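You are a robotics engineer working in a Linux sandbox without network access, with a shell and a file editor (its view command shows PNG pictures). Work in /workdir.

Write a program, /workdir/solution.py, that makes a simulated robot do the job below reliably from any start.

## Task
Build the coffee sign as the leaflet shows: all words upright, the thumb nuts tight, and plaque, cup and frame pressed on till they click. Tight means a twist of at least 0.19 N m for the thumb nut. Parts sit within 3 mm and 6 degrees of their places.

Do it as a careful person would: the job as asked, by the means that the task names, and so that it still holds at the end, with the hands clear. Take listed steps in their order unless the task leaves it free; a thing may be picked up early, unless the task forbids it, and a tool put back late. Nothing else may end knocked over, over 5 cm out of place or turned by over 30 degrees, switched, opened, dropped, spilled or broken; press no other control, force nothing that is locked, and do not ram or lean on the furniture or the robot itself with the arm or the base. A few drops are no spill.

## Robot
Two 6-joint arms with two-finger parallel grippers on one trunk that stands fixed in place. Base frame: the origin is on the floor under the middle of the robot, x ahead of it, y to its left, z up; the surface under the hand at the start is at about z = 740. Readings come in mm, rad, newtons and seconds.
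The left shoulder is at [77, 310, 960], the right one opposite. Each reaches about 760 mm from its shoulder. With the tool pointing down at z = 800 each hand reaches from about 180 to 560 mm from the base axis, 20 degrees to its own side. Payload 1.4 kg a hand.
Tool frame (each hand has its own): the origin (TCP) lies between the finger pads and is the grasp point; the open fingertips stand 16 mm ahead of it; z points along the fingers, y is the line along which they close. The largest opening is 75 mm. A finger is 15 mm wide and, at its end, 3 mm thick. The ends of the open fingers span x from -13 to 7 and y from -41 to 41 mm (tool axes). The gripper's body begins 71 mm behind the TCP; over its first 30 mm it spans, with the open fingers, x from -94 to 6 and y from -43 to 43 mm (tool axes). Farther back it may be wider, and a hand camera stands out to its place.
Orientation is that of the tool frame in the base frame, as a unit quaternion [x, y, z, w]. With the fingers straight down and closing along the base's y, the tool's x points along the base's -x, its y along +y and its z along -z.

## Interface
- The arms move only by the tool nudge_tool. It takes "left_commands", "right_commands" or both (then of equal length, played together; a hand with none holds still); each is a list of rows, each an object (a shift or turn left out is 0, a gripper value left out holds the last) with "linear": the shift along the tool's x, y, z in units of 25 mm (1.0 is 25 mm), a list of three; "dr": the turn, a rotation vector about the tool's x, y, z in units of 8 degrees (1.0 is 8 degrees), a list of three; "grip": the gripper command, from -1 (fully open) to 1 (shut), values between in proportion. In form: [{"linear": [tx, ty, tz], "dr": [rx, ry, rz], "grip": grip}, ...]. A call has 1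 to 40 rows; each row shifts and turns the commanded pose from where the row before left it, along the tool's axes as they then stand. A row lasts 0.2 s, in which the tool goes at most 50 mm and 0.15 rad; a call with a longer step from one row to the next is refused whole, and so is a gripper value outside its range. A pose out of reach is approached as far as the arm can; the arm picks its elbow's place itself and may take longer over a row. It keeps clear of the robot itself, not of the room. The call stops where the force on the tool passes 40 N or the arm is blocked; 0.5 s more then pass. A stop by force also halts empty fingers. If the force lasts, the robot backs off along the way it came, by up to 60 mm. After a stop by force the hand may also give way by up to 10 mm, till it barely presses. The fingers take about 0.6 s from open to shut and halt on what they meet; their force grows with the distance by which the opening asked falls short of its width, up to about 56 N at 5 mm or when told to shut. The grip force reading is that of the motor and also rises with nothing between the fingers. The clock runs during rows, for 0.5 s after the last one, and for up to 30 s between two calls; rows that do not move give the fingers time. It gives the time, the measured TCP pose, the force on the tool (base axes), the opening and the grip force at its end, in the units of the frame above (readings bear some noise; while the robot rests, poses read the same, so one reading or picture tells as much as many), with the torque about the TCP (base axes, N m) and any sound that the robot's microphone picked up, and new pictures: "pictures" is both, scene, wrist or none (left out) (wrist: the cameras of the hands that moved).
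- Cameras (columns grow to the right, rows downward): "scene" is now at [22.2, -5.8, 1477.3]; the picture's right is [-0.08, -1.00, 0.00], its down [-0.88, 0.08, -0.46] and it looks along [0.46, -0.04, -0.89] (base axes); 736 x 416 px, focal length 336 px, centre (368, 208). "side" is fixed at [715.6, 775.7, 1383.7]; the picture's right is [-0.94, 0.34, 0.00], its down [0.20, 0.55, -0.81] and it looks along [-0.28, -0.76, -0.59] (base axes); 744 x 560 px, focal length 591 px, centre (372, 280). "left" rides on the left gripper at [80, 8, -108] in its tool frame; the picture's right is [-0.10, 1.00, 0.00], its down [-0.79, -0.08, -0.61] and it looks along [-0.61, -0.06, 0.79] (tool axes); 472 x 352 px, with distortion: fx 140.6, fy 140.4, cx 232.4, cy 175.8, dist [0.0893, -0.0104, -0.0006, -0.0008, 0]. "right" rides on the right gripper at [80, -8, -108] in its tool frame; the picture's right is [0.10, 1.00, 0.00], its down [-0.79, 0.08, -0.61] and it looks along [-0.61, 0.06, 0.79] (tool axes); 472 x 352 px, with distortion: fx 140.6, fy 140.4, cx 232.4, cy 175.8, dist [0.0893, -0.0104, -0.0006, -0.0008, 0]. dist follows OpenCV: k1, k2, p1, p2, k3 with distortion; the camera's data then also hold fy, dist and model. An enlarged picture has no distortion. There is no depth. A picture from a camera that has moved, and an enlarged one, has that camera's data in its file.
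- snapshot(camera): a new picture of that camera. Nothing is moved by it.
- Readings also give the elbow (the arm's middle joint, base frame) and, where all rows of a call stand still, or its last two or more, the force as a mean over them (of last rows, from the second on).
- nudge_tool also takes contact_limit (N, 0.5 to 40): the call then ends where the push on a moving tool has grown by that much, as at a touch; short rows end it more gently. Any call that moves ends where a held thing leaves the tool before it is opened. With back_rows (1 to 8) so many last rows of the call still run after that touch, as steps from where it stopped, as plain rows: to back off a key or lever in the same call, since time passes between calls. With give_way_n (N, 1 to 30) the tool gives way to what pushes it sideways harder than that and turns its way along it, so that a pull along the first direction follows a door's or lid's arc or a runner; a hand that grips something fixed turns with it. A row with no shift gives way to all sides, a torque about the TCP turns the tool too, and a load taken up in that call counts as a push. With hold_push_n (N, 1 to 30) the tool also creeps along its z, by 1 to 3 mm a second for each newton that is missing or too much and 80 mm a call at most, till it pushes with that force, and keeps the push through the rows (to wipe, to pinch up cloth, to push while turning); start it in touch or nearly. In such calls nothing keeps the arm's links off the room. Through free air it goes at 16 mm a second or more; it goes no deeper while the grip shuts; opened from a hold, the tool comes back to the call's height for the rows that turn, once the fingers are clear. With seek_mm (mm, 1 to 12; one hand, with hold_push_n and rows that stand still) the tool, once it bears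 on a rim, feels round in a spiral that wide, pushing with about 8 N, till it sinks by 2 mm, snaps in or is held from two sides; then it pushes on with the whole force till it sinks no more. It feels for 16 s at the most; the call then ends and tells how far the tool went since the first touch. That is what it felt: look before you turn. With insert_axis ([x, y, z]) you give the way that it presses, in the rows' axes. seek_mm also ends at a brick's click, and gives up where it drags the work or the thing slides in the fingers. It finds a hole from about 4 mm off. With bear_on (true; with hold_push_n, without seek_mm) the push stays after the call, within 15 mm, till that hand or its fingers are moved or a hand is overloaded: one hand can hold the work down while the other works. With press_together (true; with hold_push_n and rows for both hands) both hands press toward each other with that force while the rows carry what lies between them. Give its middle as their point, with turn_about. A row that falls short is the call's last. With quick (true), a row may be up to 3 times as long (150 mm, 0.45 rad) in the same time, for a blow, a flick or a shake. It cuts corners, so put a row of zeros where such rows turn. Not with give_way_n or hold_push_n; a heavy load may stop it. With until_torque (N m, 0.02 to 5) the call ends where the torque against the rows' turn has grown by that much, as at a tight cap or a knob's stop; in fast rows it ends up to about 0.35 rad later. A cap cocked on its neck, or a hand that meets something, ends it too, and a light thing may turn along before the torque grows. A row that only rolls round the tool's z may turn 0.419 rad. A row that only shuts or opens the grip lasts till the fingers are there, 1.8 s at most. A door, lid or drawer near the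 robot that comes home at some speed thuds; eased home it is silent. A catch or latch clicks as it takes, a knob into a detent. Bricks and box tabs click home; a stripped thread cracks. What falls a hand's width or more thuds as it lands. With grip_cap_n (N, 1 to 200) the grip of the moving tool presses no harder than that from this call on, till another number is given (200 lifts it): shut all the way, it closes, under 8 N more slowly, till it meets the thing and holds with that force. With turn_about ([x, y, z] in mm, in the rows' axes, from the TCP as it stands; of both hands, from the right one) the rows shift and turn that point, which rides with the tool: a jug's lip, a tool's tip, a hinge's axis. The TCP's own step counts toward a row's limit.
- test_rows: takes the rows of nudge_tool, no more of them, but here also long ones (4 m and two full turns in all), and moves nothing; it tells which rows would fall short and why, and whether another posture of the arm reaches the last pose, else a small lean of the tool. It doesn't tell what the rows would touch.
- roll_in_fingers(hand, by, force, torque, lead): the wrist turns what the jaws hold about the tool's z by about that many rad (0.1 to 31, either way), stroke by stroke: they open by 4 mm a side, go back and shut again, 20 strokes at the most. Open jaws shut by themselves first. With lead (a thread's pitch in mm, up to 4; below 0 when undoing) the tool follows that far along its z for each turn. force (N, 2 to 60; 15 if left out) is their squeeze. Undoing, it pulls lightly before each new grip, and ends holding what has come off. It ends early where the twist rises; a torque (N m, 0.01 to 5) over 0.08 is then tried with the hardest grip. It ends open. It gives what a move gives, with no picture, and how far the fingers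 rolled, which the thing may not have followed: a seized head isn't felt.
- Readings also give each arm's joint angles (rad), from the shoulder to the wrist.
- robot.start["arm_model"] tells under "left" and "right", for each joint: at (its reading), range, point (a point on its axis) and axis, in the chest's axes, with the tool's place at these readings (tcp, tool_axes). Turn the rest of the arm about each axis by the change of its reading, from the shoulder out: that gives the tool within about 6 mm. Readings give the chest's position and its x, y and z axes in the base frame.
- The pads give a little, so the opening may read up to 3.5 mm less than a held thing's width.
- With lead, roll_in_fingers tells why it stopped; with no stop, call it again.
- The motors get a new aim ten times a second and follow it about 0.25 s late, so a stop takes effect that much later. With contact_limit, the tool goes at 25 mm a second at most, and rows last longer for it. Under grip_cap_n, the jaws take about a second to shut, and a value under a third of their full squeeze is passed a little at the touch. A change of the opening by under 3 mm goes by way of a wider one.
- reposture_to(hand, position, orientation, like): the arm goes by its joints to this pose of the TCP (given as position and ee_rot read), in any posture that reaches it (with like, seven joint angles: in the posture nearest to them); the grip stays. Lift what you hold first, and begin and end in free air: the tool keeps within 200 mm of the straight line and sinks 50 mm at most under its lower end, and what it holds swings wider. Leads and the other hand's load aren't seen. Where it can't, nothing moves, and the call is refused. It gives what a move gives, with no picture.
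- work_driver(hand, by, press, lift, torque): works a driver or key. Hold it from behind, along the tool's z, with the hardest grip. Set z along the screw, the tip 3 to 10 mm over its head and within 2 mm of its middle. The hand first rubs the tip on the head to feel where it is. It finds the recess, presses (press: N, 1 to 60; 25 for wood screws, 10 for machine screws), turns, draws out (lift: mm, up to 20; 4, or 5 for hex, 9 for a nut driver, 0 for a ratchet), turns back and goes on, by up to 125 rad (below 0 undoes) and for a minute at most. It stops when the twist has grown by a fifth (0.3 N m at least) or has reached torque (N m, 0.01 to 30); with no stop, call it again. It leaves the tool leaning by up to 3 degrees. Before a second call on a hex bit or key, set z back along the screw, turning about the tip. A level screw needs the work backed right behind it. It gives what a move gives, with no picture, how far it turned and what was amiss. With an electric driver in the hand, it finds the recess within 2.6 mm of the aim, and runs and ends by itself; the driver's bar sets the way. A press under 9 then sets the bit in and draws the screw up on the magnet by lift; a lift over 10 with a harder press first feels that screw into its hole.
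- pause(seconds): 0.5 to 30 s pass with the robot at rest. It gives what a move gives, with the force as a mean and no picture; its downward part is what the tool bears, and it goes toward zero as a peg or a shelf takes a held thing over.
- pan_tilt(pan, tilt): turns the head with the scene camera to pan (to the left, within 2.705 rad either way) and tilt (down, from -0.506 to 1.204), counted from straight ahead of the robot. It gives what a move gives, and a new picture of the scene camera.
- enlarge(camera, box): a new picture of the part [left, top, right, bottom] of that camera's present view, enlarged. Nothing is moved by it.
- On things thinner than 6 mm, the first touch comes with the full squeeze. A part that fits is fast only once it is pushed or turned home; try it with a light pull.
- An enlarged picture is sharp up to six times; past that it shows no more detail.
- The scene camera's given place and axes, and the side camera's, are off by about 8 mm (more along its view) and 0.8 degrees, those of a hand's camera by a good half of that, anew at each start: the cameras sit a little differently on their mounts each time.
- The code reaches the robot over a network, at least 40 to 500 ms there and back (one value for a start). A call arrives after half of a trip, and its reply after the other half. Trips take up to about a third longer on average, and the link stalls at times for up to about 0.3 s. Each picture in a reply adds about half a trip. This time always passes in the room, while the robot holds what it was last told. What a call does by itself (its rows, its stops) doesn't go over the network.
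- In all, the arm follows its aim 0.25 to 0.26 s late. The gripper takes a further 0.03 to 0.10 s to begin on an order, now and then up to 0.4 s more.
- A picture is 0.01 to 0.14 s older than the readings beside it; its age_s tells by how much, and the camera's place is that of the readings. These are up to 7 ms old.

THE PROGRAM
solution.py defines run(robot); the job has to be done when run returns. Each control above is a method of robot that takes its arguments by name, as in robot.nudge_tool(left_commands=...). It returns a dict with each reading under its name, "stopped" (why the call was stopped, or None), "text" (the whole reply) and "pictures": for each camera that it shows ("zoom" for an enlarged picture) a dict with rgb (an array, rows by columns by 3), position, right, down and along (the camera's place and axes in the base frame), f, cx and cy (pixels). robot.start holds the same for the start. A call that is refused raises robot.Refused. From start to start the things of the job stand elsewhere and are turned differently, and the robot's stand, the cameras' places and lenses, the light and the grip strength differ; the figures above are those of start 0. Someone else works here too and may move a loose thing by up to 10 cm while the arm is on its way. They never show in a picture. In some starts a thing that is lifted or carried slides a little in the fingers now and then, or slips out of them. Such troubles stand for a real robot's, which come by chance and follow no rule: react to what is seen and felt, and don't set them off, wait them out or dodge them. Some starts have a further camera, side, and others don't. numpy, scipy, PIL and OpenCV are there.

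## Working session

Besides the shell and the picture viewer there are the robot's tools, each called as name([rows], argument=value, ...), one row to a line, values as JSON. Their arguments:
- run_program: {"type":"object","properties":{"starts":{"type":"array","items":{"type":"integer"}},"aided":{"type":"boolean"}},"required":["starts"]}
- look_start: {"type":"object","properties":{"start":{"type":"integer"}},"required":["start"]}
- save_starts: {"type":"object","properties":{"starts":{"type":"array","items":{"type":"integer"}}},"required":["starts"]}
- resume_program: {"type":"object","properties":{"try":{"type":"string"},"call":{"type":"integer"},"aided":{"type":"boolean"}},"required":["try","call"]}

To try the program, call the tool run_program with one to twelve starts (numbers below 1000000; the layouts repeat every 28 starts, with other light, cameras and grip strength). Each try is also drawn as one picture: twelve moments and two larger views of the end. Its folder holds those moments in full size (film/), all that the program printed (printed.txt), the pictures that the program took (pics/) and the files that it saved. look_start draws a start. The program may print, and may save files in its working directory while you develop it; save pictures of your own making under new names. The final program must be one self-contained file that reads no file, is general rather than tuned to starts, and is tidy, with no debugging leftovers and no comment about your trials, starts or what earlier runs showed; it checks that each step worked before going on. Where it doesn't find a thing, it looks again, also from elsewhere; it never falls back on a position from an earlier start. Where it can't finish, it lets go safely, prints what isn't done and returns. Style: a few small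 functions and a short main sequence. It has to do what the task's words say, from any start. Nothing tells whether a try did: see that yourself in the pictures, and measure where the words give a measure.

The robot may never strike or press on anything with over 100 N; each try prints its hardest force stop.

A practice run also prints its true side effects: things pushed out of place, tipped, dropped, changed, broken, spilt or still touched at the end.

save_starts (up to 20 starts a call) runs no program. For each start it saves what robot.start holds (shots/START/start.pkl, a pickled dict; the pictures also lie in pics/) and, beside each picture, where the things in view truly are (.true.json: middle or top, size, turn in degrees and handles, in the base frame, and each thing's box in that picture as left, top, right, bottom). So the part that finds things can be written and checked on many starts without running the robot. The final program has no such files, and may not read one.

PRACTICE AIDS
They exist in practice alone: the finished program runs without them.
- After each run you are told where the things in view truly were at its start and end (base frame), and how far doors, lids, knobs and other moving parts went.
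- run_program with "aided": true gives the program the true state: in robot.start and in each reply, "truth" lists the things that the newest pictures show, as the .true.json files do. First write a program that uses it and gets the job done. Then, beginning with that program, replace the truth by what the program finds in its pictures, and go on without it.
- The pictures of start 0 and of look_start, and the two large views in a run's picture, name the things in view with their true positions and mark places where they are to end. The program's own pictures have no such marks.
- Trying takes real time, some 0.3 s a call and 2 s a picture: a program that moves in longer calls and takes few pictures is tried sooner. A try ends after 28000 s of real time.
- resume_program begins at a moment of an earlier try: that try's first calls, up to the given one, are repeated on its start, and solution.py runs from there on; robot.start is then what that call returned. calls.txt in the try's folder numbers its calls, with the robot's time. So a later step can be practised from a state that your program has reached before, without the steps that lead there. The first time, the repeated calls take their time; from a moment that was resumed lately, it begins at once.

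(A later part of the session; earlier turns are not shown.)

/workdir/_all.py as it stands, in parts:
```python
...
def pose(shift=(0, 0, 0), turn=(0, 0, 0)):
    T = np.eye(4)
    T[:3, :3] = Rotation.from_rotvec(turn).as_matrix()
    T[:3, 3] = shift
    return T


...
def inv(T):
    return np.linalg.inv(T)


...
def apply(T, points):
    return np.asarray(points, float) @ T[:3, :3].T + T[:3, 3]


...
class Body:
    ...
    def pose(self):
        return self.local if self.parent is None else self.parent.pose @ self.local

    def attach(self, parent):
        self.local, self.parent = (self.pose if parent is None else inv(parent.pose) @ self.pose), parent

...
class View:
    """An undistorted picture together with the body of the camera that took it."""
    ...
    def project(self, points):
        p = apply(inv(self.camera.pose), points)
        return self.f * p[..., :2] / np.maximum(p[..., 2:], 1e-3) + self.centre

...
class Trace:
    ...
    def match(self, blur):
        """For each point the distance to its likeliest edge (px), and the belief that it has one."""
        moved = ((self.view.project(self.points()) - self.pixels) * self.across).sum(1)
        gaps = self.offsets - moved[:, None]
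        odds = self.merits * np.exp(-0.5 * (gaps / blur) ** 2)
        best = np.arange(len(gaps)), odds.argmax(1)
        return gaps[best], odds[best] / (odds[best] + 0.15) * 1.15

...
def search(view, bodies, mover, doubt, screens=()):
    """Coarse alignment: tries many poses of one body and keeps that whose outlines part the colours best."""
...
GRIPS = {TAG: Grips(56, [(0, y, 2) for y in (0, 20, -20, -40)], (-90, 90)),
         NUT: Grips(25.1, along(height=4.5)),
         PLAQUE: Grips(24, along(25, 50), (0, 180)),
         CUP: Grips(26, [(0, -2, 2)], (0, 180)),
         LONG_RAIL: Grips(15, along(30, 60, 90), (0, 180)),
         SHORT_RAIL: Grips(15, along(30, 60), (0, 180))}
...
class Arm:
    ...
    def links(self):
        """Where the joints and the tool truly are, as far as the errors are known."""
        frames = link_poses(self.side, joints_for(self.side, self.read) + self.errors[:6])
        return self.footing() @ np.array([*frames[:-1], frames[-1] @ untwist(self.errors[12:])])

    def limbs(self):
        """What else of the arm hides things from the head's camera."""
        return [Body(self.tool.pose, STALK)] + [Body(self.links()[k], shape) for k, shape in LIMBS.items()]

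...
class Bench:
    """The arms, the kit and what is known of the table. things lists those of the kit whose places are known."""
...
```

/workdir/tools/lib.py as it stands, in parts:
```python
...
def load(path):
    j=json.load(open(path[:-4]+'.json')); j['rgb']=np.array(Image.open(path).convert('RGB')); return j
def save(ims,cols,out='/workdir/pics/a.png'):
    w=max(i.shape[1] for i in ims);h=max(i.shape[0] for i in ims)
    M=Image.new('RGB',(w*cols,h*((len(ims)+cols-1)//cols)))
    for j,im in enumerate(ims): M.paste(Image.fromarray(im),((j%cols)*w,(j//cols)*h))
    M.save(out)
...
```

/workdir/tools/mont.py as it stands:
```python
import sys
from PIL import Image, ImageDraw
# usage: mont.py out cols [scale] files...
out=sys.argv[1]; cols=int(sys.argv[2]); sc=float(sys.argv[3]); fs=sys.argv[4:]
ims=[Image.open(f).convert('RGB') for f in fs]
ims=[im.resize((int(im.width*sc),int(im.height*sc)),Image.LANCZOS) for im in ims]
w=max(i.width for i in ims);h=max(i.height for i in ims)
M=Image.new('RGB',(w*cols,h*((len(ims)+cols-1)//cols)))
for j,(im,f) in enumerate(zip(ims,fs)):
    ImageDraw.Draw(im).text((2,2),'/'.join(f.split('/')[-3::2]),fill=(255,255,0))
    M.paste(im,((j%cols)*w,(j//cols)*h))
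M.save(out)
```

```bash
cd /workdir && python3 tools/sum.py '027_start56' '027_start66' '027_start81' 027_start69 027_start61 | sed 's/ | /\n/g' | cut -c1-420
```

```text
== 027_start56
74: plaque L0 putboard R0
129: CO tag L0 put L0m d16.6 d0.9
180: FF tag L-10mmm d18.2 d0.9
242: EE tag L-37mmmmm d17.7 d1.0
255: CO nut L0? !the CO nut is not where it should be
427:  putCO nut L0m d0.7 TL180/-20 x13 h25.4 q0.43
547: FF nut L-44mm d6.3mm d6.3mm d6.4mmm d6.3 !the FF nut does not go on its pins
573:  put? STOP:stopped in row 11 (left hand): the force on the tool pa STOP:stopped in row 3 (left hand): the force on the tool pas STOP:stopped in row 3 (left hand): the force on the tool pas STOP:stopped in row 3 (left hand): the force on the tool pas STOP:stopped in row 3 (left hand): the force on the tool pas STOP:stopped in row 3 (left hand): the force on the tool pas STOP:stopped in row 3 (left hand): the forc
576:  STOP:stopped in row 4 (left hand): the force on the tool pas STOP:stopped in row 3 (left hand): the force on the tool pas !the left arm was stopped on its way
579:  STOP:stopped in row 4 (left hand): the force on the tool pas STOP:stopped in row 3 (left hand): the force on the tool pas !the left arm was stopped on its way
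582:  STOP:stopped in row 4 (left hand): the force on the tool pas STOP:stopped in row 3 (left hand): the force on the tool pas !the left arm was stopped on its way
 STOP:stopped in row 4 (left hand): the force on the tool pas STOP:stopped in row 3 (left hand): the force on the tool pas
== 027_start66
93: EE nut L0 putleft rail L0 putboard L-10
162: CO tag L-10mmmmm d17.1 d0.7
275: FF tag L0 RAKE L-44 put L-10mmmmm d16.7 d0.9
328: EE tag L-10mmm d17.0 d1.5
513: CO nut L0mmmmm d-0.5 TL180/-10 x13 h25.9 q0.45
722: FF nut L0mmmmm d4.7mm d-0.4 TL180/-20? x13 h25.5 q0.50
864: EE nut L-20mm d0.4 TR210/-10 x11 h25.7 q0.43
922: cup R0mm d1.2 L0*
983: plaque L0m* d0.9 L0 L0
1056: upper rail R-29m* d1.5 R0 L-20
1150: lower rail R-20mmmmm* d-0.2 L0 L0
1277: left rail L0mm d13.8mm d14.1mmmmm d14.0mm d14.2 !the left rail does not go on its pins
1333:  put(thud)left rail R0? !the left rail is not where it should be
1367: left rail R0? !the left rail is not where it should be
1397:  !no hand can get at the left rail
1431: left rail R0? !the left rail is not where it should be

== 027_start81
113: cup R-20 putplaque L0 putlower rail R0 putboard R0
183: CO tag L-44? put L-20mmm d17.4 d0.6
246: FF tag L-10? put R-10mm d17.2 d0.6
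254: EE tag L0 !the fingers missed the EE tag
321: EE tag L-10 put R-20mm d17.4 d0.6
482: CO nut L12 put R-10mmm d0.3 TR210/-10 x11 h25.6 q0.43
645: FF nut L12 put R-10mm d0.8 TR180/-10 x13 h25.5 q0.40
805: EE nut L0 put R-10mm d0.0 TR180/0 x13 h26.3 q0.45
863: cup R0mmm* d1.5 R0
957: plaque L-10mmmm* d0.4 L0 R0
1041: upper rail R-10mmmm* d1.3 R0 R-20
1118: lower rail R-20mm d6.6m d6.5m d6.7m d6.3 !the lower rail does not go on its pins
1170:  put(thud, thud, thud) !no hand can get at the lower rail
1204: lower rail R0? !the lower rail is not where it should be
1234:  !no hand can get at the lower rail
1272: lower rail R0? !the fingers missed the lower rail

== 027_start69
137: FF nut R0 putcup L0 putplaque L0 putboard R0
258: CO tag L-10mmmmm d23.0mmmmm d17.5 d0.2
350: FF tag L-10 put L-20mmmmm d16.4 d1.4
452: EE tag L-44mmmmm d23.5mmm d17.1 d0.7
659: CO nut L12mmmm d0.1 TL150/-37 x15 h25.5 q0.41
834: FF nut L-29mmmmm d0.1 TR210/-10 x11 h25.4 q0.45
961: EE nut R0m d0.2 TR210/0 x11 h26.8 q0.41
1020: cup R-20mmm* d1.3 R0
1094: plaque L0mm* d-0.2 L0 R0
1160: upper rail R-20m* d1.2 R0 L-29
1219: lower rail R-10m* d-1.0 R0 L0
1301: left rail R-20mmmm* d-0.5 L0 L0
1394: right rail R0? put R0mm* d-0.2 R0 R0

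== 027_start61
73: plaque L0 putboard R0
121: CO tag L-20mmmm d18.1 d1.5
180: FF tag L12 put? L-20mm d17.2 d0.8
224: EE tag L-37mm d16.9 d0.6
394: CO nut L0mm d-0.6 TL150/-37 x15 h25.5 q0.40
556: FF nut L-29mm d0.0 TR150/-37 x15 h25.4 q0.45
564: EE nut L0 !the fingers missed the EE nut
760: EE nut L0 put R-10mmmmm d0.5 TR210/-10? x11 h25.5 q0.37
805: cup R0m* d3.1 R0
869: plaque L-20m* d0.6 L0 L0
967: upper rail R-29mmmm* d0.6 R-10 L-20
1033: lower rail R-29mm* d-0.4 R0 L0
1109: left rail R-37mmm* d-0.5 L0 L0
1176: right rail R0m* d0.3 R0 R0
```

```bash
cd /workdir && cat > tools/ins.py <<'E'
import sys,re,glob
num=lambda l:[float(x) for x in re.findall(r'-?\d+\.?\d*(?:e-?\d+)?',l)]
want=sys.argv[2]
for d in sorted(glob.glob(f'/workdir/runs/{sys.argv[1]}')):
    name=''; ms=[]
    for l in open(d+'/log.txt'):
        s=l.strip(); n=num(s)
        if s.startswith('reach'):
            m=re.match(r'reach (.*) (left|right) \[',s); name=m[1]; info=f'{m[2][0].upper()}{n[-1]:.0f} g{n[-3]:.0f},{n[-2]:.0f}'; ms=[]
        elif s.startswith('miss'): ms.append(n)
        elif s.startswith('in hand'): ih=n
        elif s.startswith('pushed'): p=n
        elif s.startswith('depth') and want in name:
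            f=lambda v:' '.join(f'{x:5.1f}' for x in v)
            print(d[-2:],f'{name:10s} {info:12s}',len(ms),'miss',f(ms[-1]) if ms else ' '*35,'| read',f(p[-3:-1]),'| end',f(n),'| hand',f([ih[0],ih[2],ih[4]])); ms=[]
E
python3 tools/ins.py '027_*' nut; python3 tools/ins.py '027_*' rail
```

```text
56 CO nut     L0 g1,0      1 miss  -0.1   0.5  -0.3   0.4   0.0   0.1 | read   0.8   0.1 | end   0.1   0.2   0.5   0.2  -0.9   0.4   0.7 | hand   0.9  -1.4  -1.8
56 FF nut     L-44 g-7,2   2 miss  -0.3  -0.1   0.9   0.3  -0.2  -0.1 | read  -0.5  -1.0 | end   1.6   0.1   6.1  -0.1  -1.1  -0.1   6.3 | hand   0.5  -0.7  -0.0
56 FF nut     L-44 g-7,2   2 miss   0.2  -0.3  -0.9  -0.0  -0.3   0.1 | read  -0.3  -0.7 | end   1.4  -0.0   6.1  -0.0  -1.0  -0.1   6.3 | hand   0.8  -1.0  -0.1
56 FF nut     L-44 g-7,2   2 miss  -0.1  -0.2  -0.4   0.2  -0.3   0.1 | read  -0.9  -0.6 | end   0.7  -0.5   6.2  -0.0  -0.8  -0.1   6.4 | hand   0.9  -1.1  -0.1
56 FF nut     L-44 g-7,2   3 miss   0.1   0.3   0.6  -0.1  -0.2   0.1 | read  -1.2  -0.8 | end   0.9  -0.3   6.1  -0.2  -0.6  -0.1   6.3 | hand   1.1  -1.3  -0.3
58 CO nut     L0 g0,-1     3 miss   0.2   0.0   0.4   0.3  -0.1   0.2 | read   0.2   0.2 | end  -0.0  -0.6  -0.5  -0.4   0.3   0.3  -0.4 | hand  -0.5   0.5  -1.3
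58 FF nut     L-20 g-1,-3  2 miss   0.0   0.6   0.5   0.2  -0.1   0.0 | read  -0.8   0.9 | end  -0.7  -0.8   0.4  -0.6   0.3  -0.1   0.5 | hand  -0.2   0.2   0.3
58 EE nut     L-29 g1,4    2 miss   0.1  -0.0   0.9   0.0   0.2   0.1 | read  -0.0   0.8 | end   0.3  -0.0   0.2  -0.4   0.3   0.3   0.3 | hand   0.3  -1.1  -0.5
59 CO nut     L12 g1,-3    1 miss   0.3  -0.2   0.2   0.3  -0.1   0.2 | read  -0.5  -0.4 | end   0.7  -0.3   2.0   0.3  -0.1   0.2   2.1 | hand  -0.8  -0.7  -0.0
59 FF nut     R0 g1,0      2 miss  -0.2   0.1  -0.6  -0.1  -0.0   0.3 | read   0.4  -0.1 | end  -0.1  -0.5   0.5   0.2  -0.3  -0.2   0.6 | hand   1.0  -0.1  -1.5
59 EE nut     R0 g1,0      2 miss   0.5  -0.1   0.3  -0.0  -0.1  -0.2 | read   0.3   0.4 | end  -0.3  -0.0   0.6   0.1  -0.7  -0.5   0.8 | hand   0.6  -1.6  -1.9
60 CO nut     L0 g1,0      2 miss   0.1   0.3  -0.2   0.1  -0.1   0.3 | read  -0.6   1.0 | end  -0.0   0.6   0.6   0.0   0.3   0.3   0.6 | hand   0.3  -0.3   0.5
60 FF nut     R-20 g-2,-2  5 miss   0.8  -0.1  -0.6   0.3  -0.2  -0.1 | read  -0.3   0.4 | end   1.4   0.2   6.8   0.5  -0.4  -0.2   6.9 | hand   1.9  -0.8  -0.1
60 FF nut     R-20 g-2,-2  1 miss  -0.5   0.2  -0.2   0.1   0.1   0.1 | read  -0.3  -0.2 | end  -0.5   0.2   0.6   0.5  -0.4  -0.0   0.8 | hand   2.1  -1.0  -0.6
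60 EE nut     R0 g0,1      3 miss   0.1   0.4   0.3   0.3   0.2  -0.0 | read  -0.2   0.8 | end  -0.5  -0.4   0.2  -0.2  -0.1  -0.1   0.3 | hand   1.1  -1.0  -0.0
61 CO nut     L0 g1,0      2 miss  -0.0  -0.5  -0.2   0.2   0.1   0.1 | read  -0.5   0.4 | end   0.7  -0.7  -0.8  -0.0  -0.9  -0.1  -0.6 | hand   0.8   0.0  -2.2
61 FF nut     L-29 g1,-4   2 miss  -0.4  -0.1  -0.2   0.1   0.3   0.2 | read  -0.7   0.4 | end  -0.2   0.3  -0.3   1.4   0.5  -0.0   0.0 | hand   0.5  -0.4  -3.0
61 EE nut     R-10 g-1,-0  5 miss  -0.4   0.4   0.3   0.2   0.1   0.2 | read  -0.5  -0.2 | end   0.1   0.1   0.3   0.2  -0.9   0.4   0.5 | hand   0.9  -1.5  -1.1
66 CO nut     L0 g1,0      5 miss   0.9  -0.4   1.5  -0.4   0.0  -0.0 | read  -0.1   0.5 | end   0.8   0.1  -0.5  -0.0   0.0   0.1  -0.5 | hand   0.8  -0.6  -0.6
66 FF nut     L0 g-1,1     5 miss  -1.1   0.1  -0.3  -0.1   0.1   0.3 | read  -1.3  -0.0 | end  -1.1   0.1   4.6   0.2   0.2   0.1   4.7 | hand  -0.5  -0.0  -0.5
66 FF nut     L0 g-1,1     2 miss   0.2  -0.1   0.4   0.0   0.2  -0.1 | read   0.6   0.4 | end  -0.2   0.6  -0.5   0.2   0.4  -0.1  -0.4 | hand  -0.3  -0.5  -0.5
66 EE nut     L-20 g1,-3   2 miss   0.1   0.5   0.6  -0.1   0.0   0.2 | read  -0.4   0.3 | end  -0.0  -0.3   0.4   0.0  -0.2   0.2   0.4 | hand   1.0  -0.7  -0.1
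68 CO nut     L0 g-1,0     3 miss  -0.5  -0.0  -0.8   0.2   0.1  -0.0 | read   0.0   0.8 | end   0.1   0.5  -0.9   1.1   1.3  -0.2  -0.5 | hand   0.3  -0.5  -2.9
68 FF nut     L-29 g-4,-1  4 miss  -0.5   0.2  -1.3   0.1   0.0   0.1 | read  -0.4   0.6 | end  -0.8  -0.1   0.6   0.1  -0.0  -0.1   0.6 | hand   0.2  -0.2   0.0
68 EE nut     R0 g1,-1     4 miss   0.1   0.1   0.3   0.0   0.1  -0.1 | read  -0.6  -1.4 | end  -0.4  -0.1   0.5  -0.4  -0.2   0.0   0.6 | hand   1.0  -1.5  -1.9
69 CO nut     L12 g-2,-2   4 miss   0.2   0.4  -1.0  -0.2  -0.1   0.2 | read  -0.8   0.1 | end  -0.1  -0.5  -0.1   0.0  -0.6   0.4   0.1 | hand   1.4   0.2   0.3
69 FF nut     L-29 g-4,-1  5 miss  -0.3   0.4   0.1  -0.2   0.3   0.0 | read  -0.5   1.1 | end  -0.7   0.4   0.1   0.2   0.1  -0.2   0.1 | hand   1.8  -0.7   0.2
69 EE nut     R0 g1,-1     1 miss  -0.1   0.3  -0.8   0.0  -0.0  -0.0 | read  -0.2   0.6 | end  -0.2   0.8   0.1  -0.5   0.1  -0.3   0.2 | hand   1.4   0.2  -2.3
72 CO nut     R0 g-1,1     3 miss  -0.4   0.2  -0.4   0.3   0.6  -0.1 | read   0.8   0.3 | end   0.6  -0.1   0.2  -0.8  -0.4  -0.1   0.4 | hand   1.6  -1.1   1.1
72 FF nut     R0 g-1,-0    3 miss  -0.5   0.2  -0.8  -0.2   0.3   0.0 | read  -0.4   0.1 | end  -0.1   0.0   0.3  -0.0  -0.4  -0.1   0.4 | hand   1.4  -1.9  -0.2
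72 EE nut     R0 g1,0      2 miss   0.6   0.0   0.4   0.2  -0.1   0.1 | read   0.4  -1.0 | end  -0.2  -0.1   0.1  -0.3   0.1   0.0   0.2 | hand   2.2  -1.0  -1.0
73 CO nut     L-20 g-3,-1  3 miss   0.0   0.3   0.1   0.0   0.2   0.1 | read  -0.5  -0.4 | end  -0.3   0.4  -0.2   0.1  -0.5   0.0  -0.1 | hand   0.7  -0.3  -0.8
73 FF nut     L-29 g-3,-3  3 miss  -0.1  -0.4  -0.8  -0.1  -0.1  -0.1 | read  -0.8   0.0 | end  -0.5  -0.3   0.1   0.0  -0.3  -0.1   0.1 | hand  -0.3   0.3  -1.0
73 EE nut     R-20 g-3,1   2 miss  -0.4  -0.1   0.3  -0.1  -0.2   0.2 | read  -1.2   1.0 | end  -0.1   0.3   0.2  -0.2  -0.4   0.4   0.3 | hand   0.2  -0.3  -0.0
75 CO nut     L0 g1,0      2 miss  -0.4   0.1  -0.3   0.1  -0.1   0.2 | read  -0.4  -0.6 | end  -0.1  -0.0   0.8   0.2  -0.1   0.1   0.9 | hand   1.1  -0.4  -0.6
75 FF nut     L-20 g3,1    5 miss  -0.0   0.6  -1.2  -0.1   0.1  -0.3 | read  -0.3  -0.1 | end   0.6  -0.3   0.7   0.1   0.2  -0.3   0.7 | hand  -0.1  -0.3  -0.3
75 EE nut     L-29 g-4,-1  3 miss   0.2   0.5  -0.8  -0.1  -0.2   0.1 | read  -0.1   0.4 | end   0.1   0.2   5.8  -0.2  -0.1   0.1   5.9 | hand   0.2  -0.3   0.1
75 EE nut     L-29 g-4,-1  4 miss  -0.2   0.3   0.1  -0.2  -0.1  -0.0 | read   0.6  -0.0 | end   0.8   0.6   6.6  -0.1  -0.3  -0.1   6.6 | hand   0.2  -0.4   0.2
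75 EE nut     L-29 g-4,-1  2 miss  -0.2   0.0   0.1   0.1   0.1   0.0 | read   0.4  -1.1 | end   1.1   0.6   6.6   0.3  -0.1  -0.1   6.7 | hand   0.3  -0.4   0.3
75 EE nut     L-29 g-4,-1  2 miss  -0.4   0.1   0.7  -0.2  -0.0  -0.0 | read  -0.3   0.1 | end  -0.7  -0.2   0.5   0.1  -0.2  -0.0   0.5 | hand   0.2  -0.2  -0.1
81 CO nut     R-10 g0,-1   3 miss   0.2   0.5   0.6   0.1   0.1  -0.0 | read   0.1  -0.2 | end   0.1   0.5   0.0   1.1   0.5  -0.2   0.3 | hand   1.2  -0.6  -1.8
81 FF nut     R-10 g1,-1   2 miss  -0.4  -0.3   0.3  -0.3   0.0  -0.1 | read  -0.3   0.6 | end  -0.6  -0.3   0.5   0.7   1.0  -0.3   0.8 | hand   1.7  -1.6  -2.0
81 EE nut     R-10 g-1,0   2 miss  -0.0   0.3   2.0   0.3  -0.0   0.0 | read  -0.0   0.2 | end  -0.4   0.3  -0.0  -0.1  -0.1   0.1   0.0 | hand   0.5  -1.1  -0.8
58 upper rail R-29 g-34,0  3 miss  -0.1   0.4   1.1  -0.0   0.1   0.2 | read  -1.6   1.8 | end   0.5   0.1   0.1   0.2   0.1  -0.0   0.3 | hand   1.2  -1.2  -0.0
58 lower rail R-10 g1,-0   5 miss  -0.1  -0.4  -0.3   0.3  -0.3   0.0 | read  -0.1  -0.1 | end  -0.2   0.4  -1.1   0.3  -0.0  -0.0  -1.0 | hand   1.2  -1.3  -0.4
58 left rail  R-29 g4,-0   2 miss  -0.5   0.1  -0.1   0.2   0.1   0.1 | read   0.0  -0.1 | end  -1.2   0.0   0.9  -0.4   1.4  -0.1   3.0 | hand  -0.9  -0.6  -1.7
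58 right rail R0 g-1,0     3 miss  -0.4   0.1  -0.4  -0.2   0.3   0.2 | read  -0.7   0.2 | end  -0.6  -0.1  -0.0  -0.4   0.3   0.0   0.5 | hand  -0.4  -0.8   0.5
59 upper rail R-20 g-3,0   2 miss  -0.4  -0.0  -0.2   0.1  -0.0  -0.1 | read  -0.8  -0.6 | end   0.4   0.4   0.5   0.2   0.1  -0.1   0.6 | hand   1.5   0.2   0.0
59 lower rail R-20 g33,-0  2 miss   0.1  -0.4  -0.1  -0.2   0.0   0.1 | read   0.2  -0.3 | end  -0.3   0.3  -0.9  -0.1  -0.2   0.1  -0.5 | hand   0.9  -0.8   0.4
59 left rail  R-20 g3,-0   1 miss   0.1  -0.2  -0.2  -0.1  -0.3   0.0 | read   0.2   0.1 | end   0.2  -0.3  -0.8   0.1  -1.2   0.1   1.0 | hand   1.1  -1.0   0.9
59 right rail R-29 g-4,0   5 miss  -0.2  -0.0  -0.4  -0.0  -0.1   0.1 | read  -0.6   0.0 | end   0.7  -0.0   0.1  -0.2  -0.0   0.0   0.2 | hand   0.8   0.7  -0.4
60 upper rail L-44 g-37,0  2 miss  -0.4   0.2   0.0   0.3  -0.0   0.0 | read  -1.2  -0.9 | end  -0.1  -0.2   0.2   0.0  -0.1  -0.1   0.6 | hand   0.4  -1.0   1.1
60 lower rail R-20 g3,-0   3 miss   0.1   0.1   0.9  -0.0  -0.1  -0.1 | read  -1.0   0.5 | end  -0.0   0.6  -0.6   0.6  -0.2  -0.1   0.1 | hand   1.0  -0.9   0.7
60 left rail  L0 g-1,0     1 miss  -0.5  -0.1   0.9   0.1  -0.3   0.1 | read  -0.8   0.6 | end  -0.1  -0.0   6.1   0.1   2.7  -0.0  10.0 | hand  -0.3   0.1  -3.0
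60 left rail  L0 g-1,0     1 miss   0.0  -0.2   0.2   0.2   0.1  -0.2 | read  -1.2   0.3 | end   2.9  -0.7   9.3   0.6  -1.9  -0.2  12.1 | hand   2.1  -0.7   1.3
60 left rail  L0 g-1,0     1 miss  -0.5   0.0   1.7   0.2   0.1   0.3 | read  -1.1   0.1 | end   0.3  -0.1   0.0   0.3   0.3   0.3   0.5 | hand   0.0   0.1  -0.2
60 right rail R0 g-1,0     2 miss   0.3  -0.1  -0.5   0.0  -0.1  -0.0 | read  -0.9   0.6 | end  -0.3  -0.4  -0.8  -0.5   0.4  -0.1  -0.1 | hand   0.5  -1.0   0.1
61 upper rail R-29 g-34,0  4 miss   0.1   0.0  -0.5  -1.0  -0.1   0.1 | read  -0.8   0.3 | end   0.2   0.2   0.1  -0.3  -0.2   0.1   0.6 | hand   0.1   0.2   0.5
61 lower rail R-29 g-34,0  2 miss   0.1   0.1   0.0   0.1  -0.1   0.2 | read  -0.8   0.3 | end   0.2  -0.1  -0.9   0.5  -0.2   0.1  -0.4 | hand   0.1   0.1   0.6
61 left rail  R-37 g6,-0   3 miss  -0.1  -0.1   0.3  -0.0   0.3   0.1 | read   2.0  -0.3 | end  -1.1  -0.3  -1.2   0.2  -0.4  -0.1  -0.5 | hand  -0.4  -1.1   1.9
61 right rail R0 g1,0      1 miss   0.2   0.4   0.4   0.2  -0.1  -0.0 | read  -0.3  -0.6 | end   1.3   0.0   0.0   0.0  -0.2  -0.1   0.3 | hand  -0.2  -0.8  -0.4
66 upper rail R-29 g-34,0  1 miss   0.2  -0.0  -1.2   0.4   0.2   0.1 | read  -1.8   0.4 | end  -0.3   0.5   0.8   0.6  -0.2   0.1   1.5 | hand   0.1   0.1   0.3
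66 lower rail R-20 g-3,0   5 miss   0.3  -0.3  -0.1   0.0  -0.2   0.1 | read  -0.6   0.9 | end   0.3  -0.2  -0.8   0.4  -0.2   0.0  -0.2 | hand  -0.1  -0.1  -0.2
66 left rail  L0 g-1,0     2 miss   0.1  -0.0   0.1   0.0   0.2   0.1 | read  -0.2   1.0 | end   0.6   0.1   9.1  -0.1  -3.2   0.1  13.8 | hand  -0.3  -0.8   3.5
66 left rail  L0 g-1,0     2 miss  -0.5  -0.1   0.4   0.3   0.1  -0.0 | read  -0.5   0.9 | end  -1.1  -0.2   9.7   0.2   3.0  -0.1  14.1 | hand   0.5  -0.1  -2.4
66 left rail  L0 g-1,0     5 miss   0.5   0.2  -0.7  -0.0   0.1  -0.0 | read  -0.1   0.9 | end  -0.3  -0.1   9.4  -0.1  -3.1  -0.1  14.0 | hand  -0.6  -0.5   3.2
66 left rail  L0 g-1,0     2 miss  -0.1  -0.1  -0.0  -0.2   0.0   0.1 | read  -1.8   0.2 | end   1.4   0.5   9.9  -0.2  -2.9   0.0  14.2 | hand  -0.5  -0.0   2.9
68 upper rail L-37 g-36,0  2 miss  -0.1   0.3   1.8   0.2  -0.1   0.2 | read  -1.1  -0.2 | end  -0.1  -0.2   0.4  -0.1  -0.1  -0.1   0.7 | hand   0.1   0.1   0.7
68 lower rail R-10 g-1,0   3 miss   0.2   0.1  -0.1   0.1   0.1  -0.1 | read  -0.6  -0.5 | end   0.1  -0.4  -1.1  -0.1   0.1  -0.1  -0.8 | hand   0.1   0.4   0.5
68 left rail  R-29 g4,-0   2 miss   0.0  -0.1   0.3  -0.0  -0.1   0.3 | read   0.6  -0.5 | end  -1.1  -0.3   1.6   0.0   1.3   0.1   3.6 | hand  -1.1  -0.7  -0.6
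68 right rail R0 g1,0      1 miss  -0.6   0.2  -0.0   0.3   0.2  -0.1 | read  -0.1  -0.5 | end  -0.7   0.2  -0.1   0.5  -0.5  -0.1   0.8 | hand   0.6  -0.8  -0.3
69 upper rail R-20 g-3,0   1 miss   0.4  -0.0   1.5   0.1  -0.2  -0.0 | read  -0.8  -0.6 | end   0.1   0.3   0.9  -0.1   0.1  -0.1   1.2 | hand   0.2   0.2   0.0
69 lower rail R-10 g-31,0  1 miss  -0.1  -0.3  -0.3  -0.5   0.1   0.1 | read  -0.8   0.4 | end   0.4  -0.5  -1.3  -0.8  -0.1  -0.1  -1.0 | hand   0.8  -0.8   0.7
69 left rail  R-20 g3,-0   4 miss  -0.3   0.1   0.8   0.1   0.2  -0.1 | read  -0.1  -0.4 | end  -1.3   0.3  -0.5   0.5   0.0  -0.1  -0.5 | hand  -1.2  -0.9   0.4
69 right rail R0 g1,0      2 miss   0.3  -0.3   0.5   0.0  -0.3  -0.3 | read  -0.5   1.0 | end  -0.3   0.3  -0.2   0.1  -0.0  -0.2  -0.2 | hand  -0.1  -0.6   0.5
72 upper rail R-10 g1,-0   1 miss   0.1   0.5  -0.1   0.1  -0.1  -0.1 | read  -1.4   0.5 | end  -0.2  -0.4   0.2  -0.2   0.1  -0.1   0.4 | hand   0.1  -1.0  -0.2
72 lower rail R-29 g34,-0  2 miss   0.1  -0.2  -0.7  -0.1   0.0   0.1 | read  -1.1   0.1 | end   0.3  -0.1  -0.5  -0.5   0.1  -0.1  -0.1 | hand   0.3  -0.4   0.5
72 left rail  R-10 g-1,0   2 miss  -0.0  -0.2  -0.8  -0.4  -0.2  -0.1 | read  -0.2   0.1 | end   0.3   0.2  -0.1  -0.2  -0.1  -0.1   0.1 | hand   0.8  -0.5  -0.1
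72 right rail R0 g1,0      4 miss   0.1  -0.2  -0.6  -0.2   0.1  -0.1 | read   0.1  -0.8 | end   0.4   0.2  -1.4   0.1   0.6  -0.1  -0.4 | hand  -0.0   0.6   0.6
73 upper rail R-20 g-3,0   5 miss  -0.3  -0.1  -2.0  -0.1  -0.2  -0.1 | read  -1.0  -0.6 | end   0.0   0.6   0.6   0.1   0.2  -0.1   1.0 | hand   1.9  -0.0   0.4
73 lower rail R-10 g-1,0   1 miss   0.4   0.2   0.1   0.3  -0.1  -0.1 | read   0.0  -1.2 | end   0.1  -0.3  -1.4   0.1  -0.1  -0.1  -1.2 | hand   1.5   0.5  -0.5
73 left rail  L0 g1,0      1 miss   0.4   0.0   0.1   0.2  -0.3  -0.2 | read  -0.5   1.1 | end  -1.1  -0.3  -1.2  -0.5   0.2  -0.2  -0.8 | hand  -0.1  -0.4   0.4
73 right rail R0 g-1,0     1 miss   0.5  -0.2   0.3  -0.4  -0.3  -0.1 | read  -0.2  -0.3 | end  -0.5  -0.3  -0.1  -0.5  -0.1  -0.1   0.1 | hand   0.2  -0.9  -0.2
75 upper rail R-29 g-34,0  3 miss   0.3   0.1   0.1   0.2  -0.2  -0.1 | read  -1.2   0.0 | end   0.1   0.3   0.1   0.8  -0.2  -0.1   0.7 | hand   0.5  -1.1  -0.0
75 lower rail R-10 g1,-0   3 miss  -0.3   0.2  -1.7  -0.0   0.1   0.2 | read  -0.1  -0.5 | end  -0.3   0.5  -0.9   0.1  -0.0   0.1  -0.8 | hand   0.2  -0.9   0.2
75 left rail  L0 g1,0      2 miss   0.1   0.2   0.6  -0.1   0.1   0.2 | read  -0.8  -0.3 | end   0.7   0.0   0.5  -0.1  -0.5   0.1   1.3 | hand   0.1  -0.1  -0.0
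75 right rail R0 g-1,0     2 miss  -0.2  -0.2  -1.2  -0.1   0.0   0.1 | read  -0.8  -0.5 | end  -0.6   0.1   1.6   0.1   0.0   0.0   1.6 | hand   0.1  -0.2  -0.6
81 upper rail R-10 g-31,0  4 miss   0.1   0.2  -0.8   0.1   0.3  -0.1 | read  -1.1   0.0 | end   0.2   0.5   0.8  -0.1  -0.2  -0.1   1.3 | hand   0.1   0.6  -0.2
81 lower rail R-20 g3,-0   2 miss   0.1  -0.1   0.6  -0.0   0.1  -0.1 | read   0.3  -0.5 | end  -1.2   0.9   6.4   0.0  -0.1  -0.2   6.6 | hand   0.1  -0.3   0.2
81 lower rail R-20 g3,-0   1 miss  -0.2   0.1  -0.5   0.1  -0.0   0.1 | read  -0.1  -1.0 | end  -1.1   0.5   6.4   0.0  -0.0  -0.0   6.5 | hand   0.0  -0.3   0.4
81 lower rail R-20 g3,-0   1 miss  -0.5   0.2   0.9   0.0   0.0  -0.1 | read  -0.6  -0.7 | end  -0.9   0.1   6.0   0.1   0.3  -0.3   6.7 | hand  -1.1   0.1   0.1
81 lower rail R-20 g3,-0   1 miss  -0.1  -0.1  -0.8   0.1  -0.1  -0.1 | read  -0.4  -1.2 | end  -0.6   0.3   6.1   0.3  -0.1  -0.2   6.3 | hand  -1.5   0.1   0.8
```

```bash
cd /workdir && tools/lg 027_start81 | awk '/fetch lower rail/{c++} c==1' | head -16 | cut -c1-260; echo; tools/lg 027_start81 | grep -B6 "missed the EE tag" | cut -c1-260; tools/lg 027_start61 | grep -B6 "missed the EE" | cut -c1-260;  tools/lg 027_start75 | grep -B6 "missed the EE" | cut -c1-260; grep -h "in hand" runs/027_start81/log.txt | awk '{gsub(/[\[\]]/," "); if ($3>2.5||$3<-2.5||$5>2.5||$5<-2.5||$7>4||$7<-4) print}'
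```

```text
fetch lower rail 3.84 7.43 20.76
 stopover 18.03
reach lower rail right [562.97 -513.86 178.42] [2.82 -0. ] -20.0
 look right #153 [0.23 -1.47 0.69 0.03 0.21 0.25] lower rail:0.96
 gripped 14.1 [-2.5 0.9 0.6]
 look right #154 [1.45 -0.12 -0.56 0.31 -0.01 0.14] board:0.89 lower rail:0.91
 in hand [-3.29 -0.13 0.08 -0.07 0.02 0.04]
 look right #155 [-1.11 0.22 0.41 -0.06 -0.04 -0.31] board:0.87 lower rail:0.91
 in hand [1.13 0.09 -0.61 -0.13 0.05 0.1 ]
 miss [-0.79 0.22 -0.16 -0.13 -0.14 0.14]
 look right #156 [-0.27 0.09 -0.17 0.05 0.03 -0.04] board:0.87 lower rail:0.91
 in hand [1.27 0.09 -0.74 -0.16 0.06 0.11]
 miss [0.08 -0.12 0.6 -0.04 0.08 -0.06]
 pushed 9.45 0.9 [-3. -0.6 17.1] [0.31 -0.45 -5.44]
 look right #157 [-0.06 -0.59 -0.27 0.02 -0.12 0.09] board:0.86 lower rail:0.91
 in hand [0.11 0.07 -0.31 -0.12 0.25 0.15]

 look right #47 [0.21 -0.88 1.3 0.15 0.14 0.11] board:0.87
fetch EE tag 0.16 0.0 1000.0
 stopover 3.17
reach EE tag left [499.5 160.04 -102.23] [0. 1.] 0.0
 look left #48 [-0.2 -1.59 -0.53 -0.02 -0.09 0.1 ] EE tag:0.95
 gripped 0.1 [0.7 0. 0.3]
MISHAP the fingers missed the EE tag
 tight 88.49 [0. 0.13 0.24 0.28 0.33 0.39 0.45]
fetch EE nut 0.0 0.0 8.76
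 stopover 1.54
reach EE nut left [383.98 215.56 13.32] [0.97 0.26] 0.0
 look left #88 [0.71 -1.35 0.04 0.03 -0.23 0.07] EE nut:0.75
 gripped 0.0 [-3.8 1. 1.5]
MISHAP the fingers missed the EE nut
fetch EE nut 3.1 0.0 9.85
 stopover 6.74
reach EE nut left [670.7 402.49 140.03] [4.12 4.12] -37.0
 poor #110 [0.53]
 look left #111 [0.7 0.06 0.31 0. 0.04 -0. ] EE nut:0.51
 gripped 0.0 [-7.8 -1.7 0. ]
MISHAP the fingers missed the EE nut
  in hand  -3.29 -0.13  0.08 -0.07  0.02  0.04 
```

```bash
cd /workdir; tools/lg 027_start81 | grep -A14 "missed the EE tag" | grep -e reach -e TAG | cut -c1-260; tools/lg 027_start61 | grep -A14 "missed the EE" | grep -e reach -e NUT| cut -c1-260;  tools/lg 027_start75 | grep -A14 "missed the EE" | grep -e reach -e NUT | cut -c1-260; tools/lg 027_start81 | grep -e LONG_RAIL -e "put lower" -e "reach lower" | head; ls runs/027_start81 runs/027_start81/dbg | head -30
```

```text
 find TAG 1 [(0.94, 546.0, 230.0, -94.0)]
reach EE tag left [546.1 230.59 -93.84] [-0. -0.93] -10.0
 find NUT 1 [(0.91, 454.0, 285.0, 136.0)]
reach EE nut left [453.53 284.92 137.32] [-0.71 -0.71] 0.0
 find NUT 1 [(0.82, 639.0, 403.0, -1.0)]
reach EE nut left [638.58 402.42 -1.3 ] [-4.31 -1.15] -29.0
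 find LONG_RAIL 2 [(0.82, 562.0, -513.0, 178.0), (0.79, 482.0, -304.0, 174.0)]
reach lower rail right [481.48 -304.13 174.15] [-1. 0.] 0.0
put lower rail [496. -304. 180.]
 find LONG_RAIL 2 [(0.83, 562.0, -514.0, 178.0), (0.71, 497.0, -303.0, 180.0)]
 find LONG_RAIL 2 [(0.83, 563.0, -515.0, 179.0), (0.72, 497.0, -303.0, 0.0)]
reach lower rail right [562.97 -513.86 178.42] [2.82 -0. ] -20.0
 find LONG_RAIL 1 [(0.48, 417.0, -416.0, 14.0)]
put lower rail [496. -304. 180.]
 find LONG_RAIL 1 []
 find LONG_RAIL 1 []
runs/027_start81:
calls.txt
dbg
film
film.png
log.txt
pics
printed.txt
solution.py
state1041.pkl
state1118.pkl
state113.pkl
state1170.pkl
state1204.pkl
state1234.pkl
state1272.pkl
state183.pkl
state21.pkl
state246.pkl
state254.pkl
state321.pkl
state34.pkl
state482.pkl
state645.pkl
state805.pkl
state863.pkl
state957.pkl

runs/027_start81/dbg:
001a.jpg
```

```bash
cd /workdir && python3 tools/mont.py /tmp/m.png 2 0.5 runs/027_start81/dbg/153a.jpg runs/027_start81/dbg/154a.jpg runs/027_start81/dbg/154b.jpg runs/027_start81/dbg/156b.jpg
```

```text
(no output)
```

View /tmp/m.png

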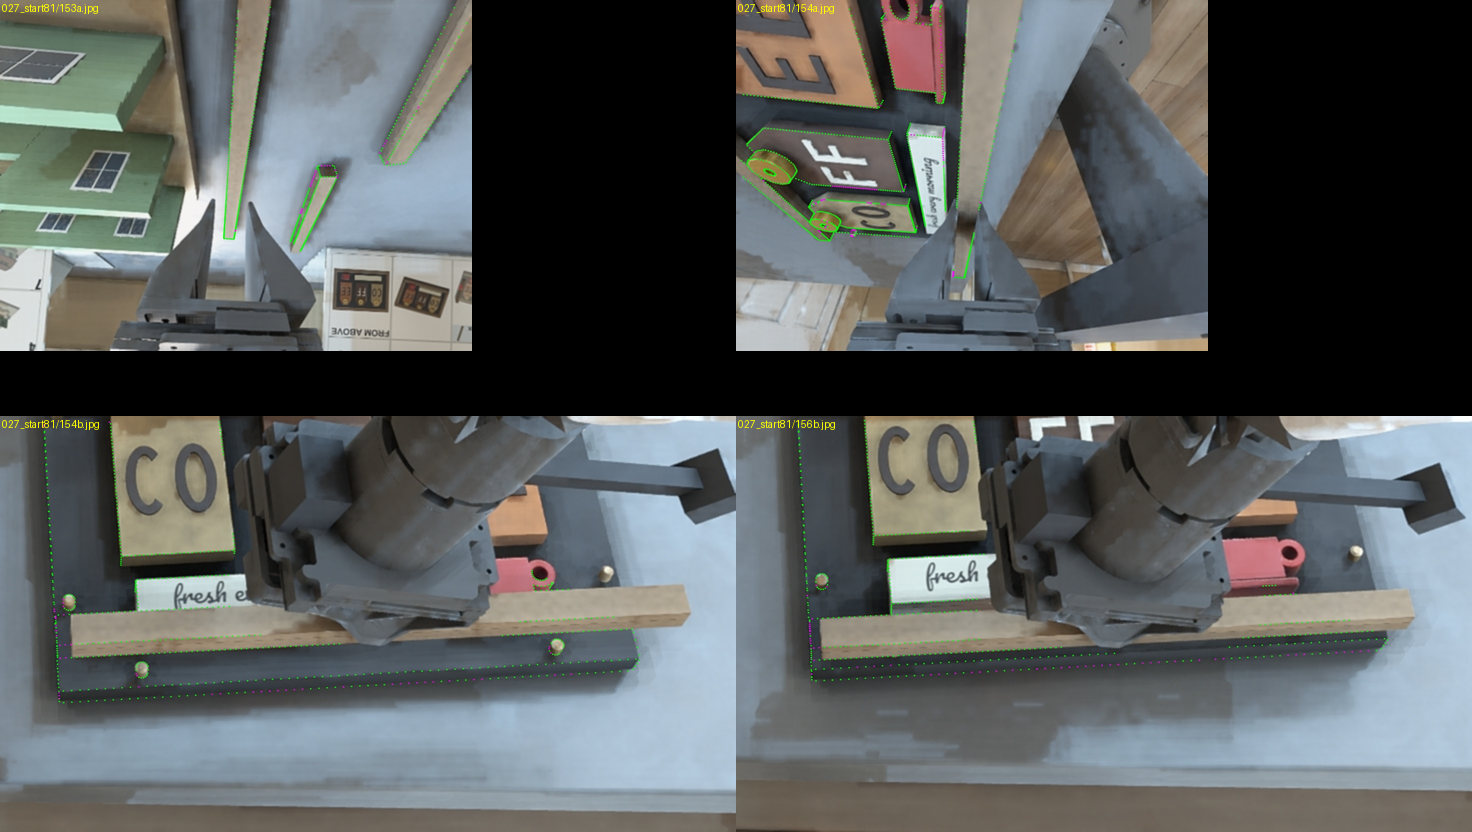

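```bash
cd /workdir && cat exp/d1.py; grep -l "pkl" exp/*.py; for f in runs/02[3-7]_*/log.txt; do grep "in hand" $f | awk -v f=$f '{gsub(/[\[\]]/," "); if ($3>2.6||$3<-2.6||$5>2.6||$5<-2.6||$7>4||$7<-4) print f,$0}'; done | cut -c6-120 | head -40
```

```text
exec(open('/workdir/tools/lib.py').read())
def tiles(run):
    ps=[load(f) for f in sorted(glob.glob(f'/workdir/runs/{run}/pics/*zoom.png'))[:6]]
    head=Body(camera_pose(ps[0])); return head,[View(p,head) for p in ps]
def mosaic(views,z):
    pts=np.dstack([*(np.indices(MAP_SIZE)*CELL+MAP_CORNER[:,None,None]),np.full(MAP_SIZE,z)])
    im=np.zeros((*MAP_SIZE,3),np.float32)
    for v in views:
        px=v.project(pts); m=v.contains(px,1); im[m]=sample(cv2.GaussianBlur(v.image,(0,0),1),px)[m]
    return im
if __name__=='__main__':
    out=[]
    for s in (0,1,5,10):
        head,views=tiles(f'005_start{s}'); im=mosaic(views,TABLE+12)[70:420,50:750][::-1,::-1]
        w=warmth(im); out+=[np.uint8(im),cv2.applyColorMap(np.uint8(np.clip((w+.4)*180,0,255)),cv2.COLORMAP_TURBO)[...,::-1].copy()]
    save(out,2,'/tmp/m.png')
exp/base.py
exp/d7.py
exp/fk.py
exp/m1.py
exp/m4.py
exp/t4.py
exp/t5.py
exp/t6.py
exp/t7.py
026_start57/log.txt   in hand   0.87  0.07 -3.23 -0.04 -0.72  0.2  
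026_start67/log.txt   in hand   2.73  0.21 -1.39  0.24 -0.33 -0.35 
026_start67/log.txt   in hand   1.42 -0.   -2.69 -0.04  0.37  0.13 
026_start83/log.txt   in hand   0.35 -0.07 -1.24  0.34 -5.98 -0.74 
027_start56/log.txt   in hand   2.08  0.46 -3.89  0.17 -0.71  0.16 
027_start58/log.txt   in hand   1.41  0.05 -3.04 -0.26  1.18  0.5  
027_start58/log.txt   in hand   2.4   0.21 -3.29  1.15  0.6  -0.15 
027_start59/log.txt   in hand   0.68 -0.1   0.53 -0.02  6.04  0.02 
027_start60/log.txt   in hand   2.6   0.38  3.3   0.54 -3.36  0.53 
027_start61/log.txt   in hand   0.76  0.34 -2.96  0.3   0.12 -0.98 
027_start68/log.txt   in hand   2.63  0.04  0.57  0.03 -1.66  0.08 
027_start68/log.txt   in hand  -2.65  0.3  -1.35  0.48 -0.23  0.49 
027_start68/log.txt   in hand   2.31 -0.18 -4.45 -1.09 -0.39  0.28 
027_start69/log.txt   in hand   0.46  0.07 -2.74 -0.01  0.19 -0.22 
027_start73/log.txt   in hand   3.39 -0.01 -2.08 -0.17  0.78  0.2  
027_start75/log.txt   in hand   1.65 -0.   -3.3  -0.14 -0.49 -0.01 
027_start81/log.txt   in hand  -3.29 -0.13  0.08 -0.07  0.02  0.04 
```

```bash
cd /workdir && cat tools/lib.py; cat exp/t7.py | head -50
```

```text
import glob,json,pickle,sys,os
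_f=sorted(glob.glob('/workdir/src/[a-y]_*.py')); _f.insert(1,'/workdir/tools/dev.py'); src=''.join(open(f).read() for f in _f)
exec(compile(src,'/workdir/_all.py','exec')); open('/workdir/_all.py','w').write(src)
_LOG[0]=sys.stdout
from PIL import Image
np.set_printoptions(precision=2,suppress=True,linewidth=200)
def load(path):
    j=json.load(open(path[:-4]+'.json')); j['rgb']=np.array(Image.open(path).convert('RGB')); return j
def save(ims,cols,out='/workdir/pics/a.png'):
    w=max(i.shape[1] for i in ims);h=max(i.shape[0] for i in ims)
    M=Image.new('RGB',(w*cols,h*((len(ims)+cols-1)//cols)))
    for j,im in enumerate(ims): M.paste(Image.fromarray(im),((j%cols)*w,(j//cols)*h))
    M.save(out)
def tw(T):
    t=twist(T); t[3:]/=DEG; return t
SH={'sign board':BOARD,'letter tag':TAG,'long frame rail':LONG_RAIL,'short frame rail':SHORT_RAIL,'word plaque':PLAQUE,'cup ornament':CUP,'thumb nut':NUT}
def truth(start):
    th={}
    for f in glob.glob(f'/workdir/shots/{start%28}/pics/*.true.json'):
        for t in json.load(open(f))['things']: th[(t['name'],tuple(t['centre']))]=t
    out=[]
    for (n,c),t in sorted(th.items()):
        if n in SH:
            T=flat(c[0],c[1],(t['yaw']+(90 if n.startswith('short') else 0))*DEG)
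            if n.startswith('cup'): T=T@pose((-3.8,2,0))
            out.append(Body(T,SH[n],name=n))
    return out
exec(open('/workdir/tools/lib.py').read())
class R: pass
for st in range(28):
    r=R(); r.start=pickle.load(open(f'shots/{st}/start.pkl','rb')); b=Bench(r); b.things=truth(st); out=[]
    for t in b.things:
        if t.shape is BOARD: b.board=t; continue
        c=grip_costs(b,t,t.pose); d=min(length(t.pose[:2,3]-shoulder(s)[:2]) for s in (1,-1))
        if c.min()>1.5:
            g=GRIPS[t.shape].poses[c.min(0).argmin()]
            out.append(f'{t.name[:9]} {t.pose[0,3]:.0f},{t.pose[1,3]:.0f} d{d:.0f} c{c.min():.1f} l{np.arcsin(g[2,0])/DEG:.0f}')
    print(st,b.board.pose[:2,3],round(yaw_of(b.board.pose)/DEG),out)
```

```bash
cd /workdir && cat > exp/h1.py <<'E'
# offline replay of a look with a held part, from a dbg pickle
exec(open('/workdir/tools/lib.py').read())
class R: pass
_r=R(); _r.start=pickle.load(open('/workdir/shots/0/start.pkl','rb'))
def scene(run,n):
    d=pickle.load(open(f'/workdir/runs/{run}/dbg/{n:03d}.pkl','rb')); b=Bench(_r)
    im,f,c,name,P,L=d['views'][0]; arm=b.arms[name=='right']; arm.camera.local=L; arm.read=P@inv(L); arm.tool.local=arm.read.copy(); arm.doubt=arm.doubt*0.002
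    arm.play=inv(arm.links()[-1])@arm.read
    views=[]
    for im,f,c,name,P,L in d['views']:
        v=View.__new__(View); v.image=np.float32(im); v.f=f; v.centre=c; v.size=np.array(im.shape[1::-1]); v.screens=[]
        v.camera=b.head if name=='scene' else arm.camera
        if name=='scene': b.head.local=L; b.head.parent.local=P@inv(L)
        views.append(v)
    by={t.name:t for t in (b.board,*b.parts)}
    for name,sh,P,par in d['things']: by[name].local=P; b.things.append(by[name])
    for name,sh,P,par in d['things']:
        if par is not None:
            by[name].attach(b.board if par=='board' else arm.tool)
            if par=='':
                arm.held=by[name]; arm.grasp=arm.held.local; arm.opening=GRIPS[arm.held.shape].width-.9
                for s,j in arm.jaws.items(): j.local=pose((0,s*arm.opening/2,0))
    arm.camera.enlarge=lambda rays:views[0]; arm.camera.view_of=lambda p,m:views[1]; b.head.view_of=lambda p,m:views[-1]
    return b,arm,views
def held_looks(run,want):
    """numbers of looks followed by an 'in hand' line, by part"""
    import re; out=[]; L=open(f'/workdir/runs/{run}/log.txt').read().splitlines()
    for a,c in zip(L,L[1:]):
        if a.startswith('reach'): name=re.match(r'reach (.*) (left|right) \[',a)[1]; k=0
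        if a.startswith(' look') and c.startswith('  in hand') and 'board:' in a and want in name: out.append((name,k,int(re.search(r'#(\d+)',a)[1]))); k+=1
    return out
shot=lambda *a:''
if sys.argv[0].endswith('h1.py'):
    out=[]
    for run,n in [('027_start81',156),('027_start66',171),('027_start58',held_looks('027_start58','upper')[1][2]),('027_start58',held_looks('027_start58','left rail')[1][2]),('027_start68',held_looks('027_start68','upper')[1][2]),('027_start68',held_looks('027_start68','right rail')[1][2])]:
        b,arm,views=scene(run,n); v=views[-1]; im=np.uint8(np.clip(255*(v.image/255)**.7,0,255)).copy()
        for body,col in zip(arm.limbs()+arm.hull,[(255,0,0),(0,255,0),(0,0,255),(255,255,0),(255,255,0),(0,255,255),(255,0,255),(255,0,255)]):
            for s in body.shape.solids: cv2.polylines(im,[cv2.convexHull(np.int32(v.project(apply(body.pose,s))))],True,col,1)
        out.append(im)
    save(out,2,'/tmp/m.png')
E
OMP_NUM_THREADS=1 python3 exp/h1.py
```

```text
Traceback (most recent call last):
  File "/workdir/exp/h1.py", line 35, in <module>
    for run,n in [('027_start81',156),('027_start66',171),('027_start58',held_looks('027_start58','upper')[1][2]),('027_start58',held_looks('027_start58','left rail')[1][2]),('027_start68',held_looks('027_start68','upper')[1][2]),('027_start68',held_looks('027_start68','right rail')[1][2])]:
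                                                                                                                                 ~~~~~~~~~~~~~~~~~~~~~~~~~~~~~~~~~~~~~^^^
IndexError: list index out of range
```

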